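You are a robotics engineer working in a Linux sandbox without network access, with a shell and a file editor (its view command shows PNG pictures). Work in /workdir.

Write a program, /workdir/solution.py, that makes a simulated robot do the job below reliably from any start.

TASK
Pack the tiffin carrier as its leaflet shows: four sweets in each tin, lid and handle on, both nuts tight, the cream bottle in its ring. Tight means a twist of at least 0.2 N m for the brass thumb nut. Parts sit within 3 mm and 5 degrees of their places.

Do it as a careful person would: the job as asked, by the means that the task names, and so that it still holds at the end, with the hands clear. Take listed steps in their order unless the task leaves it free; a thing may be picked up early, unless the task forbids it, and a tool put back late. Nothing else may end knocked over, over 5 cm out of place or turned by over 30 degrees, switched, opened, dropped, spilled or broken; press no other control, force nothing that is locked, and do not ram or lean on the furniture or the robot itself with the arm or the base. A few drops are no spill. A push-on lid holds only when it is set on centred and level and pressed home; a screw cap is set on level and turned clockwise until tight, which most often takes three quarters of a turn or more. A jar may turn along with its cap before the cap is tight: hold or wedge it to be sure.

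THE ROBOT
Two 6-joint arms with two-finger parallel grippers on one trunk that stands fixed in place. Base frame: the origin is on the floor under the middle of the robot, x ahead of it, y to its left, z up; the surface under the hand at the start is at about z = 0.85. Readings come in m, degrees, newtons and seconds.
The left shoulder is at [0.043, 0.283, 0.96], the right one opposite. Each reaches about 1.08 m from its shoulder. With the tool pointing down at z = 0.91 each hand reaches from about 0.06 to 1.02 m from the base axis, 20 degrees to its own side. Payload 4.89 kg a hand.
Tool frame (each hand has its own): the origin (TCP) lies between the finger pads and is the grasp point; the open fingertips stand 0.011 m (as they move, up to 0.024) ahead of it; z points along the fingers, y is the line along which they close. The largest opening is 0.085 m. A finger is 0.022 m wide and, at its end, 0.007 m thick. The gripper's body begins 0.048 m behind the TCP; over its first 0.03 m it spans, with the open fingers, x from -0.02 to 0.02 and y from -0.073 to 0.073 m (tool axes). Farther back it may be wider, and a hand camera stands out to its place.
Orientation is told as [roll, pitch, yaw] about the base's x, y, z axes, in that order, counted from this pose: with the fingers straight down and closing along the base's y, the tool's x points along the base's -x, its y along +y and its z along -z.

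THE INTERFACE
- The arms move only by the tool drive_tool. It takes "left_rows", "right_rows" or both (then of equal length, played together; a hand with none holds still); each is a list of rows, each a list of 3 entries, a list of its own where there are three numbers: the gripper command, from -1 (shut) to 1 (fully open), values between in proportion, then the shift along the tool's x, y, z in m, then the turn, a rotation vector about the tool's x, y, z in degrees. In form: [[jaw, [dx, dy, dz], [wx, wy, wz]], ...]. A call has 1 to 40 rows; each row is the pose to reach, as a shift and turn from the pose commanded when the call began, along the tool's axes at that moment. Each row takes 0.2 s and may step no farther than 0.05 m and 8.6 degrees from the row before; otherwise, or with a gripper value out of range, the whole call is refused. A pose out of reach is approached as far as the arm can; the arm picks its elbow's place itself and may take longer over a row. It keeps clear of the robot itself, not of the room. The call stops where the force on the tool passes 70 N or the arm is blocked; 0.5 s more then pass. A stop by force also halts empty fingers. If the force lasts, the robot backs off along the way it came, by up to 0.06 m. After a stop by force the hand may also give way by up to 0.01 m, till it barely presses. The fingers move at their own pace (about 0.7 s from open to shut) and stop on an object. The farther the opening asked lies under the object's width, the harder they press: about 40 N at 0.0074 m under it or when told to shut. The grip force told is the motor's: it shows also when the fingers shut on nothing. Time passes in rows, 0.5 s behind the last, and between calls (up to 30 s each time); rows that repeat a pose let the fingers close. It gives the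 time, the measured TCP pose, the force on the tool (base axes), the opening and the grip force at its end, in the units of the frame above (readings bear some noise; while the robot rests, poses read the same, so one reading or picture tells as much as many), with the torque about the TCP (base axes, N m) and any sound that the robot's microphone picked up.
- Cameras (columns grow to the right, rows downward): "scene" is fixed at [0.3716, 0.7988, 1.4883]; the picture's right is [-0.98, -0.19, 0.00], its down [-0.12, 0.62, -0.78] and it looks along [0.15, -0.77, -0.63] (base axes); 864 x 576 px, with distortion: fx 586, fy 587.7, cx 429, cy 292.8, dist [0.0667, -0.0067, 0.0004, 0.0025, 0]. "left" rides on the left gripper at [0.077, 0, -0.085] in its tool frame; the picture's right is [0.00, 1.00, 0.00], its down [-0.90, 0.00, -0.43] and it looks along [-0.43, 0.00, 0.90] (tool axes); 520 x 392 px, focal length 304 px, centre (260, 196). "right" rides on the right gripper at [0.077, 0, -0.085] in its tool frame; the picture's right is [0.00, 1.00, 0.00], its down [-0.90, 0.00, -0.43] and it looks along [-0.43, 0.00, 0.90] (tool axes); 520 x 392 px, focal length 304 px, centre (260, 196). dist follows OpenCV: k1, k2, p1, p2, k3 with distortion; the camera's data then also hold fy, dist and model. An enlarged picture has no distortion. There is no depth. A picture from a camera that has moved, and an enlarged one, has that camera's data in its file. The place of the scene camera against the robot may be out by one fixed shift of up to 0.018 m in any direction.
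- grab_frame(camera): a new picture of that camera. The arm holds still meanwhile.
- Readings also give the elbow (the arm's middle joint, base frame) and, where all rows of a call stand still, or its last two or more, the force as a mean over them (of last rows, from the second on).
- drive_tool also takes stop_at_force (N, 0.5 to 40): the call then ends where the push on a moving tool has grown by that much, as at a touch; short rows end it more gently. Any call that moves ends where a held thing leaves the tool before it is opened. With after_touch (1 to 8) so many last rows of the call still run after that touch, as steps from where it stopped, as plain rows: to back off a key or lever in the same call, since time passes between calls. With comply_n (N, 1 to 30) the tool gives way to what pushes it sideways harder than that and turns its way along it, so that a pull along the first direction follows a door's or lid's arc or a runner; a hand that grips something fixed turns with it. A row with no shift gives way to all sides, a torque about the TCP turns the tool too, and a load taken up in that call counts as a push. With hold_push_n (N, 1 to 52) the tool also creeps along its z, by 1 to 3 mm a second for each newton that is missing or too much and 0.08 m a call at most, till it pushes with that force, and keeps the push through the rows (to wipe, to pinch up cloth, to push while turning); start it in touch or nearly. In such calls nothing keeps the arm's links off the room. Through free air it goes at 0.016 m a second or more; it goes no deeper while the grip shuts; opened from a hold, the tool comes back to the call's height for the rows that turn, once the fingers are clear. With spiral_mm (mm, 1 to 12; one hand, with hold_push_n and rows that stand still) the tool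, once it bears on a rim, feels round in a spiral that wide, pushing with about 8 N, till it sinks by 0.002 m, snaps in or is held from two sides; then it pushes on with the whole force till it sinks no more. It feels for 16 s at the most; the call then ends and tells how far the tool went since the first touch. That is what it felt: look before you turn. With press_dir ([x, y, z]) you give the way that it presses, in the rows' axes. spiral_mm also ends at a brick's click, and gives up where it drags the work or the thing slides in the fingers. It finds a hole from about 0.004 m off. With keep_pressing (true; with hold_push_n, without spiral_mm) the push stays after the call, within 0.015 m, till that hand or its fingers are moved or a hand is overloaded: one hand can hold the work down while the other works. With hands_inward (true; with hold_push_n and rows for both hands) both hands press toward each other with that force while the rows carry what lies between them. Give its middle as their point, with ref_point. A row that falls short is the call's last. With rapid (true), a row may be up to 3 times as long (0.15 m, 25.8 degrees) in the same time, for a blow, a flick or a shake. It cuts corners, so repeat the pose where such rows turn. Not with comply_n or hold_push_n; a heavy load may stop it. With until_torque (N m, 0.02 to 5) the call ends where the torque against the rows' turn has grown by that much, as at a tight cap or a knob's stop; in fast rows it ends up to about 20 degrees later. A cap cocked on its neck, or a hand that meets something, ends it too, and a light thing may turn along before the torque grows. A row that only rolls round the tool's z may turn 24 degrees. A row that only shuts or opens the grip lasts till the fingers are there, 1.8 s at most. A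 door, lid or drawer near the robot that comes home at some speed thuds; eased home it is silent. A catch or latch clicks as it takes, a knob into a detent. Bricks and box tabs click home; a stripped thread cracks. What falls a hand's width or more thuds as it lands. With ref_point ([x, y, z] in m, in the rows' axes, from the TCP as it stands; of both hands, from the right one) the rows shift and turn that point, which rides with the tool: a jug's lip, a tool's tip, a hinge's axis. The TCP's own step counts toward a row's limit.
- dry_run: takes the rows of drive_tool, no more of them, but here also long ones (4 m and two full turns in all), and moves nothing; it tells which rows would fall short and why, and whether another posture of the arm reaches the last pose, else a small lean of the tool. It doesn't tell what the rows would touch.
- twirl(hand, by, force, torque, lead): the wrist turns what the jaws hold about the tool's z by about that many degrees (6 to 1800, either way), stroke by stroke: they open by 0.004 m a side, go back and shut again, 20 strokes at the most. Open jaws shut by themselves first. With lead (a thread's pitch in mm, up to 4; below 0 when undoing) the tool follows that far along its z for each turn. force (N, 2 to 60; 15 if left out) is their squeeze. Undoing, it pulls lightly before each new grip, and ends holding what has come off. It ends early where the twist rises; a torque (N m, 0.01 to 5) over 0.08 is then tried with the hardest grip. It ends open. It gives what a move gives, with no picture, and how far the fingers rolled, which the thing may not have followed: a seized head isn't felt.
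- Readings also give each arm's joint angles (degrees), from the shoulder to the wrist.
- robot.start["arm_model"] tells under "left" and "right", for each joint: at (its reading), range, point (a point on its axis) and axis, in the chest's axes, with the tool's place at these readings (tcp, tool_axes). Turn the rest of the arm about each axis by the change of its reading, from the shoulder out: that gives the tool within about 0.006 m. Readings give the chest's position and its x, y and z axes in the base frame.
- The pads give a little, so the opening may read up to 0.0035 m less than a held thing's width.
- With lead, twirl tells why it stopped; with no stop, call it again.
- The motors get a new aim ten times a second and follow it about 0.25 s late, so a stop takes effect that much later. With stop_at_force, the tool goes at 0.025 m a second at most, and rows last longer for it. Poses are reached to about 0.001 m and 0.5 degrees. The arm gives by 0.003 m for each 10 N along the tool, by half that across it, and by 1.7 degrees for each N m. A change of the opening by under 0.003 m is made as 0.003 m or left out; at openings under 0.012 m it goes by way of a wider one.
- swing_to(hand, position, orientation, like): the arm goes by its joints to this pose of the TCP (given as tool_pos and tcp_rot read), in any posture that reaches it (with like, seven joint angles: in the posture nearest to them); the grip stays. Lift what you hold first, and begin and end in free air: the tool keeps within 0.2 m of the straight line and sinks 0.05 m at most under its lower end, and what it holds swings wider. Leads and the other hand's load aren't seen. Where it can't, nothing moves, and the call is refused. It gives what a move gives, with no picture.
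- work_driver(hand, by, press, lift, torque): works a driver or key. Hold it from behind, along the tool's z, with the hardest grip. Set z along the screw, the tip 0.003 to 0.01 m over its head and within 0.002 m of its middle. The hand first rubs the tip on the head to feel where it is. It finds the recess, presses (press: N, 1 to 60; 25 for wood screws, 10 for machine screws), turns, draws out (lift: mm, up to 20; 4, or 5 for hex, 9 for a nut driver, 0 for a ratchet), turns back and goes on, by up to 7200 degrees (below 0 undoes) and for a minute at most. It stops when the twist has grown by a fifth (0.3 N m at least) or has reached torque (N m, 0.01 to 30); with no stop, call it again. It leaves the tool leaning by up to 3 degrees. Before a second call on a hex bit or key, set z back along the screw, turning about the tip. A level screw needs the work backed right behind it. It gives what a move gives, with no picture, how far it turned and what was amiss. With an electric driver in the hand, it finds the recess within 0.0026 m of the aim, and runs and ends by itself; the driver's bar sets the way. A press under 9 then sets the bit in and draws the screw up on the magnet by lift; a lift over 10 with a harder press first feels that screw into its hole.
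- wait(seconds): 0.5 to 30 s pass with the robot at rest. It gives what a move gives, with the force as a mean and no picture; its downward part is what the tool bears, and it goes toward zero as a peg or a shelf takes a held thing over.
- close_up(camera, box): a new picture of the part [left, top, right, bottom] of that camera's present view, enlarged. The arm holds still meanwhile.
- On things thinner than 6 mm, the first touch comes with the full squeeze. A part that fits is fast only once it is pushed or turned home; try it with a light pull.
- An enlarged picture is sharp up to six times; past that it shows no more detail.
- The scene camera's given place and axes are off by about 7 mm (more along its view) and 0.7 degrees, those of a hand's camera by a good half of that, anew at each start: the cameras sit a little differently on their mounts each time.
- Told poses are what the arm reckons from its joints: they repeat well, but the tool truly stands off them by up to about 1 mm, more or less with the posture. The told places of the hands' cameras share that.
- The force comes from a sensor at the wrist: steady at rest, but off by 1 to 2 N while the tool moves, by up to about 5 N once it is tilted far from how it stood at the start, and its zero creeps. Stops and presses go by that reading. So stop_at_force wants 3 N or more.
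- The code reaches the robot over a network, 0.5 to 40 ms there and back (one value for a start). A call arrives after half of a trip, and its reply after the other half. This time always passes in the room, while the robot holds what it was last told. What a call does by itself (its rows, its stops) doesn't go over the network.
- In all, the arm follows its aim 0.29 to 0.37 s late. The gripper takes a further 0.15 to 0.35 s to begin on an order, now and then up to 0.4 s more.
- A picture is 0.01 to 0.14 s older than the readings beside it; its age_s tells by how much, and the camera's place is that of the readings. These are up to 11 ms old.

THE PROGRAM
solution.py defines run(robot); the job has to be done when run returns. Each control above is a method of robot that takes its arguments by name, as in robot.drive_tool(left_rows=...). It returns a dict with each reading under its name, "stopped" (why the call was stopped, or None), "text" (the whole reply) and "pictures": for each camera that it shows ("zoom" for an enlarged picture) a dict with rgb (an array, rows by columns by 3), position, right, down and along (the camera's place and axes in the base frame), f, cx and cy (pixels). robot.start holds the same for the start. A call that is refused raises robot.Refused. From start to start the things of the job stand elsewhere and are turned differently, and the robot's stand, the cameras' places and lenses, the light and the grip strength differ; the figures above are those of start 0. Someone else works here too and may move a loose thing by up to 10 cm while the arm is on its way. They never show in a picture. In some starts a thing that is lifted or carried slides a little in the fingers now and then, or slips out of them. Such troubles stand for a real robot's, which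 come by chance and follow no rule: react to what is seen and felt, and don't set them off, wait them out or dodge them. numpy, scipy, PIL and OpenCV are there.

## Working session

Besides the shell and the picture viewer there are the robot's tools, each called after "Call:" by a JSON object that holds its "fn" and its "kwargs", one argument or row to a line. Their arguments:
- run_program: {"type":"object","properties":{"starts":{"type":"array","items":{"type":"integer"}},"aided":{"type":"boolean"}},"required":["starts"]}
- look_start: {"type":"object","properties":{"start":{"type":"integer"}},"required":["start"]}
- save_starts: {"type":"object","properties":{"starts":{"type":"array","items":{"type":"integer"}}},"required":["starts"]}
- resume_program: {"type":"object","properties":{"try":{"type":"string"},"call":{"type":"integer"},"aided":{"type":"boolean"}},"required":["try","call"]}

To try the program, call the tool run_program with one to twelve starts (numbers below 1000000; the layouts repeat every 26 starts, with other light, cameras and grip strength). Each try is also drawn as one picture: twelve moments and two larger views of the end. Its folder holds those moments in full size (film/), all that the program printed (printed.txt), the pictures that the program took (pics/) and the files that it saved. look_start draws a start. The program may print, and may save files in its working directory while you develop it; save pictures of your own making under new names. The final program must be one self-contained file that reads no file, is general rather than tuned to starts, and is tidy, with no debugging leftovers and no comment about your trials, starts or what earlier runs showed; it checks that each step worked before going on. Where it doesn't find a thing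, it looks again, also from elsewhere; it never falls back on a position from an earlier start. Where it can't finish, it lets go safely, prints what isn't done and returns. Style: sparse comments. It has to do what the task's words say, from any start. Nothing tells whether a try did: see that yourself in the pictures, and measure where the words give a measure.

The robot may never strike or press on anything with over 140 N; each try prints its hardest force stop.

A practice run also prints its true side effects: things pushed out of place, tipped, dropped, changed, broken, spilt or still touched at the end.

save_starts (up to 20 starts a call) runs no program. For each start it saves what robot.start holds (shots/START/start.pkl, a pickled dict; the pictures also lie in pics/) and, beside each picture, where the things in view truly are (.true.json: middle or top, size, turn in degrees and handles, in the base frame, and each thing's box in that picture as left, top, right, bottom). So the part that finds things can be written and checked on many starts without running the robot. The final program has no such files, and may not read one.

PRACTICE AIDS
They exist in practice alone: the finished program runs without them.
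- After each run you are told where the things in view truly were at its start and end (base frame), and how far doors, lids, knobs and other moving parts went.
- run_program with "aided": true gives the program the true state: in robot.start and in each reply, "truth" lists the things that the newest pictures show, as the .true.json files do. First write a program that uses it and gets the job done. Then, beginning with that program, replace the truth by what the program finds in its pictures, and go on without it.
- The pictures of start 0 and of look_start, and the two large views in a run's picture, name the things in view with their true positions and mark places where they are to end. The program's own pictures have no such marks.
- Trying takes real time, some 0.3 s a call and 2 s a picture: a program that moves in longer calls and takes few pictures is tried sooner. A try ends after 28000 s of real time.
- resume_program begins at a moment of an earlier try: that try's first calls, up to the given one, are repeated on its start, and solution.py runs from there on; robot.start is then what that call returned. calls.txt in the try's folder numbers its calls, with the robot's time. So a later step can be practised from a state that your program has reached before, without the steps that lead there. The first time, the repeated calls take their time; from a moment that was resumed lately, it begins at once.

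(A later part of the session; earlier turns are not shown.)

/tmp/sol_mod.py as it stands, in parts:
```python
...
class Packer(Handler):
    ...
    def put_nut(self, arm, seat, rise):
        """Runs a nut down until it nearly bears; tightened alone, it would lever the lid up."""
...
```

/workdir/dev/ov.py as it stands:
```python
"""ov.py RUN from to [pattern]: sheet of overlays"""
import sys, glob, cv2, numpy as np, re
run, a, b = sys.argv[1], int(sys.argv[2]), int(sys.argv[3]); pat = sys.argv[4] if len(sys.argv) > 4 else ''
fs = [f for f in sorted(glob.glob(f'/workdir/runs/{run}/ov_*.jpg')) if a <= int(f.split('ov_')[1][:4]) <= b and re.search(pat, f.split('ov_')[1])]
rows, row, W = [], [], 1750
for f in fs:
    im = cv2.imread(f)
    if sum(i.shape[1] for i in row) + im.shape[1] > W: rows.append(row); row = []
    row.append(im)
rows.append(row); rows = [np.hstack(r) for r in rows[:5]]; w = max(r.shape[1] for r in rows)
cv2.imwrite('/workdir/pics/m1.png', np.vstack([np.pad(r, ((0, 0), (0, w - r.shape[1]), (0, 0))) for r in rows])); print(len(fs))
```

View /workdir/pics/m1.png

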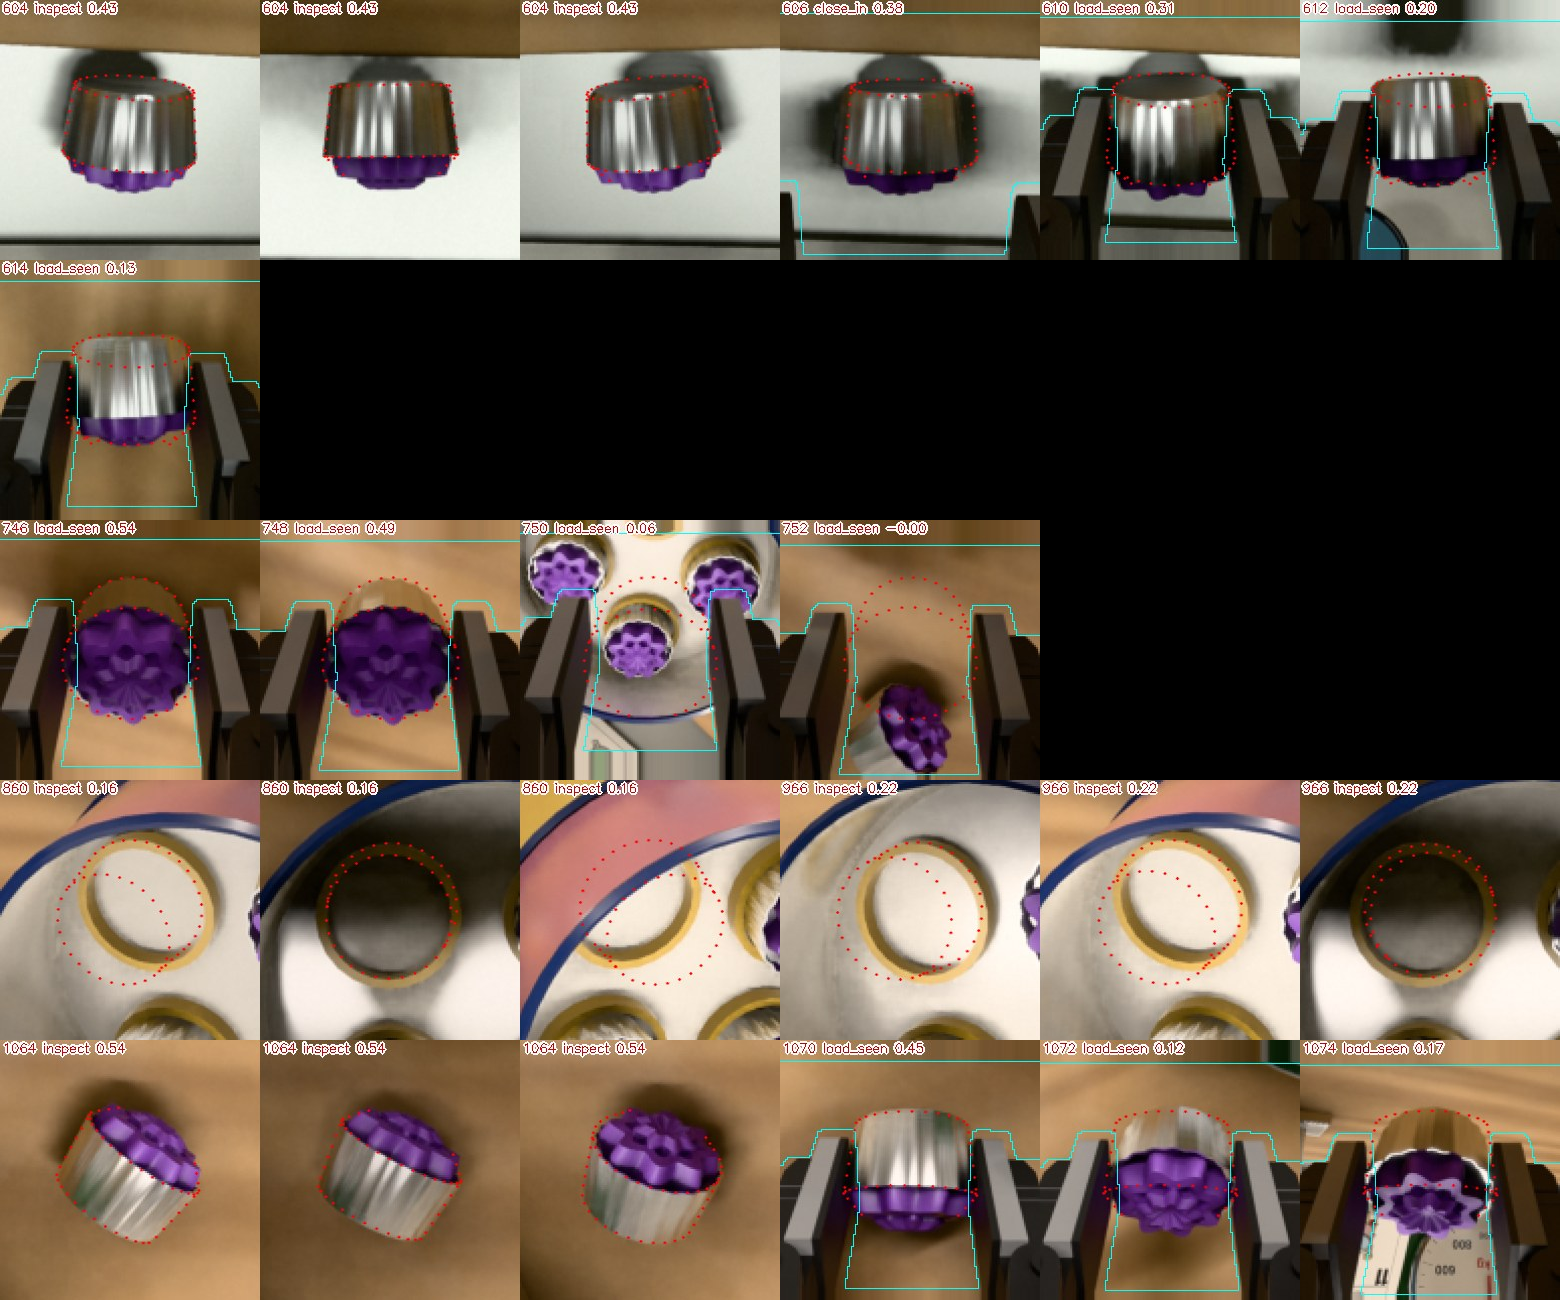

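```bash
cd /workdir; python3 dev/lg.py 029_start114 745 760 -v '^(?!identify find_small|dry)' | cut -c1-200; python3 dev/lg.py 029_start114 868 1096 -v '^(?!identify find_small|dry|fit measure|guess load)' | cut -c1-200; for s in 102 103 104 106 107 113 114; do grep -h -B1 "feel_for_hole NOTE" runs/029_start$s/log.txt | grep -v NOTE | sed 's/.*tool_pos/pos/; s/[a-z]*_tcp_rot[^;]*;//; s/[a-z]*_ft_torque[^;]*;//' | cut -c1-330; done; python3 dev/ov.py 029_start114 915 937
```

```text
750 identify inspect thumb nut (472.8 68.7 867.8 t0.1 y0.0) score 0.65 
752 seek left thumb nut (472.8 68.7 867.8 t0.1 y0.0) hold [473. 69. 885.] yaw -50 lean [0. 0. 0.]
754 guess close_in thumb nut (472.7 68.5 867.8 t0.1 y0.0) moved [-0.1 -0.1 -0. ] score 0.69 
755 touch left False left [-0.4 0.2 0.1] F [ 0.1 -0.2 -0.3] T [0.04 0.03 0.03]
756 grip left asked 19.5 width 19.2 squeeze 0.1
757 guess load_seen thumb nut (472.6 68.4 860.6 t0.1 y0.0) moved [-0. 0. -7.3] score 0.05 
759 guess load_seen thumb nut (472.6 68.3 930.7 t0.1 y0.0) moved [ 0. -0. 2.5] score 0.00 
759 trouble in regard_load the thumb nut has slipped
759 TROUBLE -> the thumb nut has slipped
869 identify inspect thumb nut (507.4 -193.6 868.0 t0.1 y0.0) score 0.67 
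869 seek right thumb nut (507.4 -193.6 868.0 t0.1 y0.0) hold [ 507. -194. 885.] yaw 10 lean [0. 0. 0.]
871 guess close_in thumb nut (508.2 -193.2 868.0 t0.1 y0.0) moved [0.7 0.4 0. ] score 0.68 
873 touch right False left [-0.2 -0. 0.4] F [0. 0.2 0.6] T [-0.02 -0.04 -0.01]
874 grip right asked 19.1 width 26.9 squeeze 25.2
877 regard_load thumb nut (-0.2 0.0 17.8 t179.9 y-170.1) w 26.9 sq 25.6
879 regard_load thumb nut (-0.2 -0.1 17.3 t179.9 y-170.1) w 26.9 sq 25.3
882 regard_load thumb nut (-0.1 -0.2 17.5 t179.9 y-170.1) w 26.9 sq 24.6
883 fit put_nut (616.1 -20.5 858.0 t0.0 y89.8) moved [-0.1 0.1 0. ] 0.0 share 1.00
884 NOTE offset [1.3 0.7 0. ]
886 touch right True left [-0.8 -0.1 10. ] F [-0.3 0.6 -1. ] T [-0.04 0.07 0. ]
887 drive_tool stopped: None | right_tool_pos: [0.616, -0.0916, 1.0506] ; right_tcp_rot: [-0.4, 0.0, 54.8] ; right_force: [-2.3, -7.0, 6.9] ; right_mean force: [0.42, -0.6, 7.27] ; right_ft_torque: [-
887 feel_for_hole NOTE z 1050.6
888 twirl 1700 0.1 rolled 1090.0 strokes 7 None []
889 twirl 610.0 0.1 rolled 610.0 strokes 5 None []
890 grip right asked 43.0 width 42.7 squeeze 0.0
897 guess check_nuts thumb nut (615.8 58.0 1025.9 t0.0 y92.0) moved [ 0.2 0.2 -4.6] score -0.00 
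897 guess check_nuts thumb nut (619.8 -92.0 1028.4 t0.1 y92.0) moved [-1. 0.1 -2. ] score 0.31 
897 === STEP thumb nut
911 identify inspect thumb nut (547.4 79.8 867.7 t0.1 y-0.0) score 0.64 
911 seek left thumb nut (547.4 79.8 867.7 t0.1 y-0.0) hold [547. 80. 885.] yaw -20 lean [0. 0. 0.]
913 guess close_in thumb nut (547.6 79.5 867.7 t0.1 y-0.0) moved [ 0.2 -0.4 0. ] score 0.70 
914 touch left False left [-0.1 0. 0.1] F [1.1 0. 0.2] T [0.01 0.16 0.03]
915 grip left asked 19.1 width 26.9 squeeze 25.4
918 regard_load thumb nut (-0.1 0.1 16.6 t179.7 y160.0) w 26.9 sq 24.8
920 regard_load thumb nut (-0.2 -0.0 16.9 t179.7 y160.0) w 26.9 sq 25.3
923 regard_load thumb nut (-0.2 0.0 16.9 t179.7 y160.0) w 26.9 sq 25.5
924 fit put_nut (618.9 -14.7 858.0 t0.0 y92.5) moved [0. 0. 0.] 0.0 share 0.00
926 touch left True left [-0.1 -0. 11.1] F [1.5 0.1 1.2] T [-0.02 0.21 0.05]
927 drive_tool stopped: None | left_tool_pos: [0.6125, 0.0602, 1.056] ; left_tcp_rot: [0.1, -0.1, -46.5] ; left_force: [0.8, 3.7, 6.5] ; left_mean force: [-0.21, 1.52, 7.39] ; left_ft_torque: [0.13, 0
927 feel_for_hole NOTE z 1056.0
928 twirl 1700 0.1 rolled 120.0 strokes 2 the grip shut on nothing []
929 grip left asked 43.0 width 42.7 squeeze 0.1
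937 guess check_nuts thumb nut (619.2 64.0 1036.9 t0.1 y90.5) moved [0.1 0.1 6.5] score 0.00 
937 guess check_nuts thumb nut (620.0 -86.7 1030.9 t0.3 y90.5) moved [-0.6 -0.6 0.5] score 0.56 
937 TROUBLE -> the nut is not on its rod
1028 fit find (621.0 -11.9 1002.3 t0.3 y89.9) moved [-0. -0. -0.1] 0.0 share 0.67
1028 survey coc | gol 22/89 | thu 38/85 | cre 76
1034 guess check_nuts thumb nut (619.4 61.9 1035.7 t0.0 y89.8) moved [-0.3 -0. 5.3] score 0.00 
1034 guess check_nuts thumb nut (619.4 -88.2 1031.3 t0.4 y89.8) moved [ 0.1 -0.2 0.9] score 0.56 
1034 === STEP thumb nut
1048 identify inspect thumb nut (661.5 150.5 870.9 t85.3 y47.8) score 0.47 
1048 seek left thumb nut (661.5 150.5 870.9 t85.3 y47.8) hold [655. 155. 886.] yaw -34 lean [-25. -37. 0.]
1050 guess close_in thumb nut (661.6 150.3 870.9 t85.3 y47.8) moved [ 0.1 -0.3 -0. ] score 0.63 
1051 touch left False left [0.3 0. 0.4] F [0.1 1.3 1.3] T [-0.03 0.11 -0.06]
1052 grip left asked 19.1 width 26.4 squeeze 25.7
1055 regard_load thumb nut (5.5 -0.1 16.4 t139.7 y142.5) w 26.4 sq 26.0
1058 regard_load thumb nut (5.5 -0.5 16.1 t139.7 y142.5) w 26.4 sq 25.4
1059 touch left True left [-0.2 0.4 4.8] F [1.1 1.3 1.4] T [-0.16 0.31 0.01]
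1060 grip left asked 31.5 width 31.9 squeeze 0.0
1061 set_aside (489.8 -89.7 873.0 t10.0 y-119.9)
1061 === STEP thumb nut
1076 identify inspect thumb nut (488.7 -90.0 867.9 t0.1 y0.0) score 0.65 
1078 seek left thumb nut (488.7 -90.0 867.9 t0.1 y0.0) hold [489. -90. 885.] yaw -60 lean [0. 0. 0.]
1080 guess close_in thumb nut (488.6 -90.0 867.9 t0.1 y0.0) moved [-0.1 -0. -0. ] score 0.71 
1081 touch left False left [-0.2 -0. -0.2] F [1.1 0.1 0.6] T [-0.01 0.18 0.04]
1082 grip left asked 19.1 width 25.9 squeeze 25.0
1085 regard_load thumb nut (-0.1 0.0 17.2 t179.8 y120.0) w 25.9 sq 25.4
1087 regard_load thumb nut (-0.2 -0.0 16.7 t179.8 y120.0) w 25.9 sq 24.8
1090 regard_load thumb nut (-0.2 -0.0 16.5 t179.8 y120.0) w 25.9 sq 25.3
1091 fit put_nut (619.7 -11.6 858.0 t0.0 y89.9) moved [-0.2 -0.1 0. ] 0.0 share 1.00
1093 touch left True left [0.1 0. 5.3] F [0.5 0.4 0.4] T [-0.03 0.1 0.04]
1094 twirl 1700 0.1 rolled 1030.0 strokes 7 None []
1095 twirl 670.0 0.1 rolled 670.0 strokes 5 None []
1096 grip left asked 43.0 width 43.2 squeeze 0.0
pos: [0.6144, 0.0027, 1.0504] ;  right_force: [4.9, 4.0, 7.7] ; right_mean force: [0.93, 1.02, 7.26] ;  right_grip_width: 0.027 ; right_finger_force: 21.0 ; the right tool went since the first touch: [-0.0005, -0.003, -0.0026]
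pos: [0.6645, 0.0985, 1.0524] ;  left_force: [0.2, -1.0, 0.6] ; left_mean force: [-0.19, -0.69, 6.91] ;  left_grip_width: 0.0262 ; left_finger_force: 26.2 ; the left tool went since the first touch: [-0.0006, 0.003, -0.007] ; stopped in row 2 (left hand): it sank and bears again, or is held from two sides; the commanded pose is 
pos: [0.6655, 0.0504, 1.0508] ;  left_force: [5.5, 2.4, 7.1] ; left_mean force: [0.08, 0.87, 7.01] ;  left_grip_width: 0.026 ; left_finger_force: 19.9 ; the left tool went since the first touch: [-0.0003, -0.0029, -0.0011]
--
pos: [0.654, -0.0989, 1.0516] ;  right_force: [1.6, -6.6, 8.3] ; right_mean force: [-0.05, -0.56, 7.61] ;  right_grip_width: 0.0264 ; right_finger_force: 26.0 ; the right tool went since the first touch: [-0.0017, -0.0008, -0.0019]
pos: [0.5646, -0.0443, 1.053] ;  right_force: [-0.2, -0.1, 1.0] ; right_mean force: [-1.1, -0.35, 6.46] ;  right_grip_width: 0.0269 ; right_finger_force: 25.7 ; the right tool went since the first touch: [0.0005, -0.0016, -0.0069] ; stopped in row 2 (right hand): it sank and bears again, or is held from two sides; the commanded 
pos: [0.7142, 0.0557, 1.0511] ;  left_force: [0.6, 0.1, 0.4] ; left_mean force: [0.53, 0.61, 5.79] ;  left_grip_width: 0.0267 ; left_finger_force: 21.9 ; the left tool went since the first touch: [-0.0012, -0.0013, -0.0073] ; stopped in row 2 (left hand): it sank and bears again, or is held from two sides; the commanded pose is 
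pos: [0.7165, -0.1959, 1.0519] ;  right_force: [-0.8, 0.7, 1.5] ; right_mean force: [-1.01, -0.07, 6.39] ;  right_grip_width: 0.0268 ; right_finger_force: 21.2 ; the right tool went since the first touch: [-0.0004, 0.0001, -0.008] ; stopped in row 2 (right hand): it sank and bears again, or is held from two sides; the commanded 
pos: [0.616, -0.0916, 1.0506] ;  right_force: [-2.3, -7.0, 6.9] ; right_mean force: [0.42, -0.6, 7.27] ;  right_grip_width: 0.0264 ; right_finger_force: 23.6 ; the right tool went since the first touch: [-0.0011, 0.0029, -0.0025]
--
pos: [0.6125, 0.0602, 1.056] ;  left_force: [0.8, 3.7, 6.5] ; left_mean force: [-0.21, 1.52, 7.39] ;  left_grip_width: 0.0269 ; left_finger_force: 24.2 ; the left tool went since the first touch: [-0.0031, -0.0002, -0.003]
10
```

View /workdir/pics/m1.png

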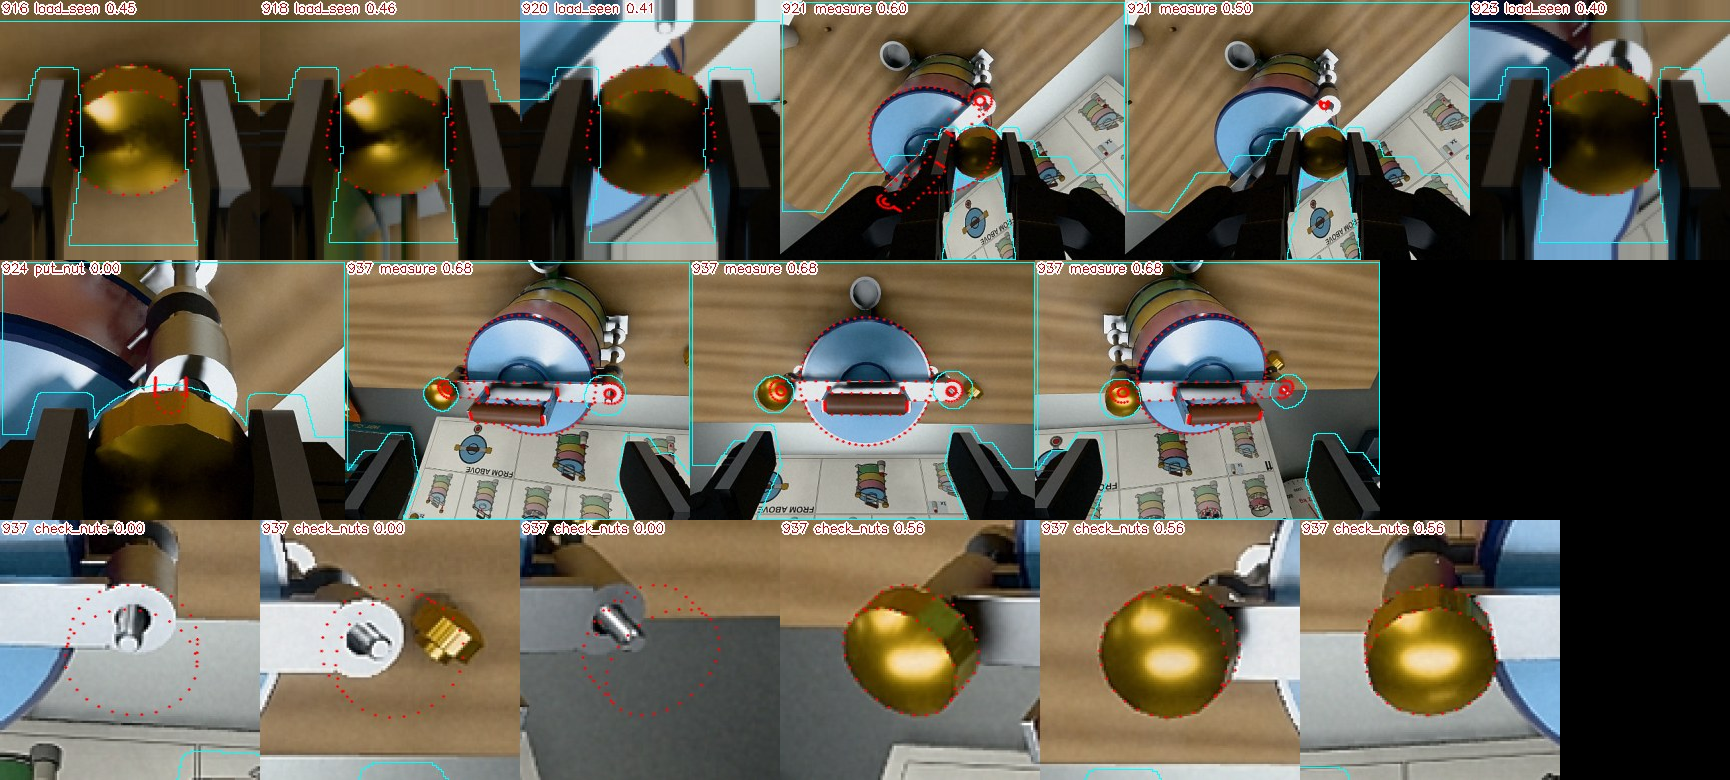

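```bash
cd /workdir; for f in runs/02[679]*/log.txt; do echo -n "$(echo $f | cut -d/ -f2): "; grep -E "fit put_nut|touch .*True|twirl 1700|NOTE offset" $f | awk '/fit put_nut/{on=1; printf " [%s", $NF; next} /offset/{printf "*"; next} on&&/touch/{match($0,/left \[[^]]*\]/); s=substr($0,RSTART+6,RLENGTH-7); n=split(s,a," "); printf " %s]", a[n]; on=0} /twirl/{printf " T"}'; echo; done; python3 dev/lg.py 029_start114 886 1034 -v 'fit (measure|find)' | cut -c1-150; python3 - <<'E'
import cv2,glob,numpy as np
fs=sorted(glob.glob('/workdir/runs/029*/ov_*put_nut.jpg'))+sorted(glob.glob('/workdir/runs/027_start73/ov_*put_nut.jpg'))[:4]
ims=[cv2.resize(cv2.imread(f),(290,218)) for f in fs]; ims+=[ims[0]*0]*(-len(ims)%6)
cv2.imwrite('/workdir/pics/m1.png',np.vstack([np.hstack(ims[i:i+6]) for i in range(0,len(ims),6)]))
E
```

```text
026_start56:  [0.96 4.5] T
026_start58:  [0.93 3.4] T [1.00 4.6] T
026_start60:  [1.00 3.9] T [1.00 10.6] [1.00 4.5] T
026_start64:  [1.00 4.3] T [1.00 3.9] T
027_start65:  [1.00 4.4] T [1.00 9.7] [1.00 9.7] [1.00 10.7] [1.00 10.9] [1.00 4.2] T
027_start66:  [1.00 9.7] [1.00 10.5] [1.00 3.2] T [0.96 2.6] T
027_start69:  [0.00 4.8] T [0.00 4.3] T
027_start70:  [0.47 9.8] [0.47 3.6] T [1.00 4.5] T
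027_start73:  [1.00 3.6] T [1.00 9.7] [1.00 10.4] [1.00 10.9] [1.00 11.5] [1.00 10.7] [1.00 11.3] [1.00 10.8] [1.00 10.6] [1.00 3.9] T
027_start75:  [1.00 5.] T [1.00 3.6] T
029_start102:  [1.00* 11.3] T [1.00 5.] T
029_start103:  [1.00* 11.3] T [1.00 5.] T
029_start104:  [1.00* 10.4] T [0.00 11.9] T
029_start105:  [1.00* 4.4] T [0.97 5.9] T
029_start106:  [0.89* 12.5] T [1.00 5.] T
029_start107:  [1.00* 11.1] T [1.00 5.] T
029_start113:  [1.00* 11.2] T [1.00 5.3] T
029_start114:  [1.00* 10.] T [0.00 11.1] T [1.00 5.3] T
897 fit measure (619.0 -17.6 1004.3 t0.5 y91.9) moved [ 2.5 3. -0.2] 2.0 share 0.44
897 fit measure (618.2 -17.2 858.0 t0.0 y92.0) moved [-0.4 0.4 0. ] 0.2 share 0.62
905 fit measure (619.7 -16.1 1004.0 t0.7 y92.1) moved [ 0.7 1.5 -0.2] 0.3 share 0.49
905 fit measure (618.9 -15.7 858.0 t0.0 y92.2) moved [-0.1 -0. 0. ] 0.0 share 0.74
921 fit measure (619.9 -14.9 1004.0 t0.7 y92.3) moved [0.2 1.3 0. ] 0.3 share 0.60
921 fit measure (618.9 -14.7 858.0 t0.0 y92.5) moved [-0.1 -0.3 0. ] 0.0 share 0.50
937 fit measure (620.8 -11.4 1004.0 t0.2 y90.3) moved [ 0.9 3.5 -0. ] 2.1 share 0.68
1028 fit find (621.0 -11.9 1002.3 t0.3 y89.9) moved [-0. -0. -0.1] 0.0 share 0.67
1034 fit measure (620.4 -12.9 1004.6 t0.1 y89.7) moved [-0.6 -1. 0.6] 0.2 share 0.70
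1034 fit measure (619.5 -13.1 858.0 t0.0 y89.8) moved [ 0.1 -0.4 0. ] 0.0 share 0.83
```

View /workdir/pics/m1.png

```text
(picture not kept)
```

```bash
cd /workdir; sed -n '/^def fit(/,/^class Map/p' src/20_vision.py; grep -n -A12 "def rods_outline" src/10_shapes.py; grep -n -E "HANDLE_ON_LID|NUT_SEAT|^NUT|^ROD" src/10_shapes.py
```

```text
def fit(shape, start, views, slack, reaches=(4, 2, 1), axes=np.eye(3), fix=None):
    """Fits a shape to edges in several views. slack: the doubt about start (mm and degrees, in these axes).

    Returns the pose and the share of its edges that were met. A camera correction, if given, is refined in place."""
    size = 6 if fix is None else 12
    doubt = block_diag(axes * slack[:3] * MM, axes * np.radians(slack[3:]), np.eye(3) * 5 * MM, np.eye(3) * 0.012)[:size, :size]
    x = np.zeros(6) if fix is None else np.r_[np.zeros(6), fix]
    pose, share = start, 0.0
    for reach in np.array(reaches) * MM:
        seen = [observe(shape, pose, view, reach) for view in views]
        good = np.concatenate([s[3] for s in seen])
        if good.sum() < 8:
            return pose, 0.0
        grain = np.concatenate([np.full(len(s[0]), 1 / view.scale(pose.p)) for s, view in zip(seen, views)])
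        for _ in range(4):
            error, slope = map(np.concatenate, zip(*(misfit(pose, view, *s[:3]) for s, view in zip(seen, views))))
            width = np.maximum(reach / 4, 0.6 * grain)
            weight = good / (width ** 2 + error ** 2) / 6
            J = slope[:, :size] @ doubt
            x -= doubt @ np.linalg.solve(J.T @ (J * weight[:, None]) + np.eye(size),
                                         J.T @ (weight * error) + np.linalg.solve(doubt, x))
            pose = Pose(start.p + x[:3], Rotation.from_rotvec(x[3:6]).as_matrix() @ start.R)
            if fix is not None:
                fix[:] = x[6:]
                for view in views:
                    view.correct(fix)
        share = np.mean(good & (abs(error) < np.maximum(reach / 2, grain)))
    return pose, share


# ---------------------------------------------------------------- the table from above

CELL = 2 * MM
GRID = np.stack(np.meshgrid(np.arange(0.16, 1.0, CELL), np.arange(-0.7, 0.7, CELL), [0.0]), -1)[:, :, 0]


def from_above(view, image, z):
    pixels = view.project(GRID + z * UP)
    return view.sample(image, pixels, cv2.BORDER_REPLICATE), view.sample(view.clear, pixels)


def mean_map(maps):
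    total = sum(image * clear[..., None] for image, clear in maps)
    return (total / np.maximum(sum(clear for _, clear in maps), 1)[..., None]).astype(np.float32)


class Map:
77:def rods_outline(low, sides):
78-    return Outline(*(bar((75 * side, 0, low), (75 * side, 0, 173), 16, 3) for side in sides),
79-                   *(circle((75 * side, 0, 174.5), 2.6, 12) for side in sides))
80-
81-
82-ROD, ROD_TOP, NUT_SEAT, PITCH = 75 * MM, 175 * MM, 162.4 * MM, 1 * MM
83-SLOTS = [(x, y) for y in (-24.5, 24.5) for x in (24.5, -24.5)]
84-TIN_RIM = np.vstack([circle((0, 0, 46.7), 62.3, 72, 'blue'), circle((0, 0, 46.8), 59.5, 72, 'blue', -1)])
85-TIN = tin_outline(SLOTS)
86-TIN_LUGS, LID_LUGS = Outline(lugs(38.2), hides=tin_hides), Outline(lugs(9.5))
87-LID = Outline(circle((0, 0, 7.8), 62.4, 60, 'blue'), circle((0, 0, 9.7), 59.1, 48, 'dark', -1),
88-              circle((0, 0, 19.8), 24.9, 28, 'dark'), circle((0, 0, 19.8), 22.5, 28, 'dark', -1), lugs(9.5))
89-HANDLE = Outline(lugs(16.2, 9.6), bar((-29, 0, 51), (29, 0, 51), 8, 7.9),
82:ROD, ROD_TOP, NUT_SEAT, PITCH = 75 * MM, 175 * MM, 162.4 * MM, 1 * MM
93:HANDLE_ON_LID = Outline(HANDLE.table, circle((0, 0, -1.7), 62.4, 60, 'blue'), hides=handle_hides)
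160:NUT = Lathe([(0, 0), (3.1, 0), (7.9, 0), (7.9, 4.6), (13.6, 4.6), (13.6, 15), (7.5, 18.5), (0, 20)],
```

```bash
cd /workdir; ls; ls src dev; wc -l src/*
```

```text
dev
pics
runs
shots
solution.py
src
start0
dev:
base0.py
build.py
cands.pkl
data.py
ed.py
exp_close.py
exp_g2.py
exp_g3.py
exp_grip.py
exp_nut.py
exp_skip.py
exp_soft.py
exp_soft2.py
exp_soft3.py
exp_survey.py
exp_verify.py
fit0.py
fix.pkl
geo2.py
geo3.py
geo_tin.py
grips.py
hooks.py
large.pkl
layouts.pkl
lg.py
lib.py
mont.py
ov.py
ov2.py
plan.py
rings.pkl
runpics.py
slides.py
soft2.py
soft3.py
state.py
states.py
t1.py
t10.py
t11.py
t12.py
t13.py
t14.py
t2.py
t20.py
t21.py
t22.py
t23.py
t3.py
t30.py
t31.py
t32.py
t33.py
t4.py
t5.py
t6.py
t7.py
t8.py
t9.py
why.py

src:
00_head.py
10_shapes.py
20_vision.py
25_parts.py
30_arm.py
40_cell.py
50_job.py
  142 src/00_head.py
  193 src/10_shapes.py
  303 src/20_vision.py
  196 src/25_parts.py
  233 src/30_arm.py
  275 src/40_cell.py
  492 src/50_job.py
 1834 total
```

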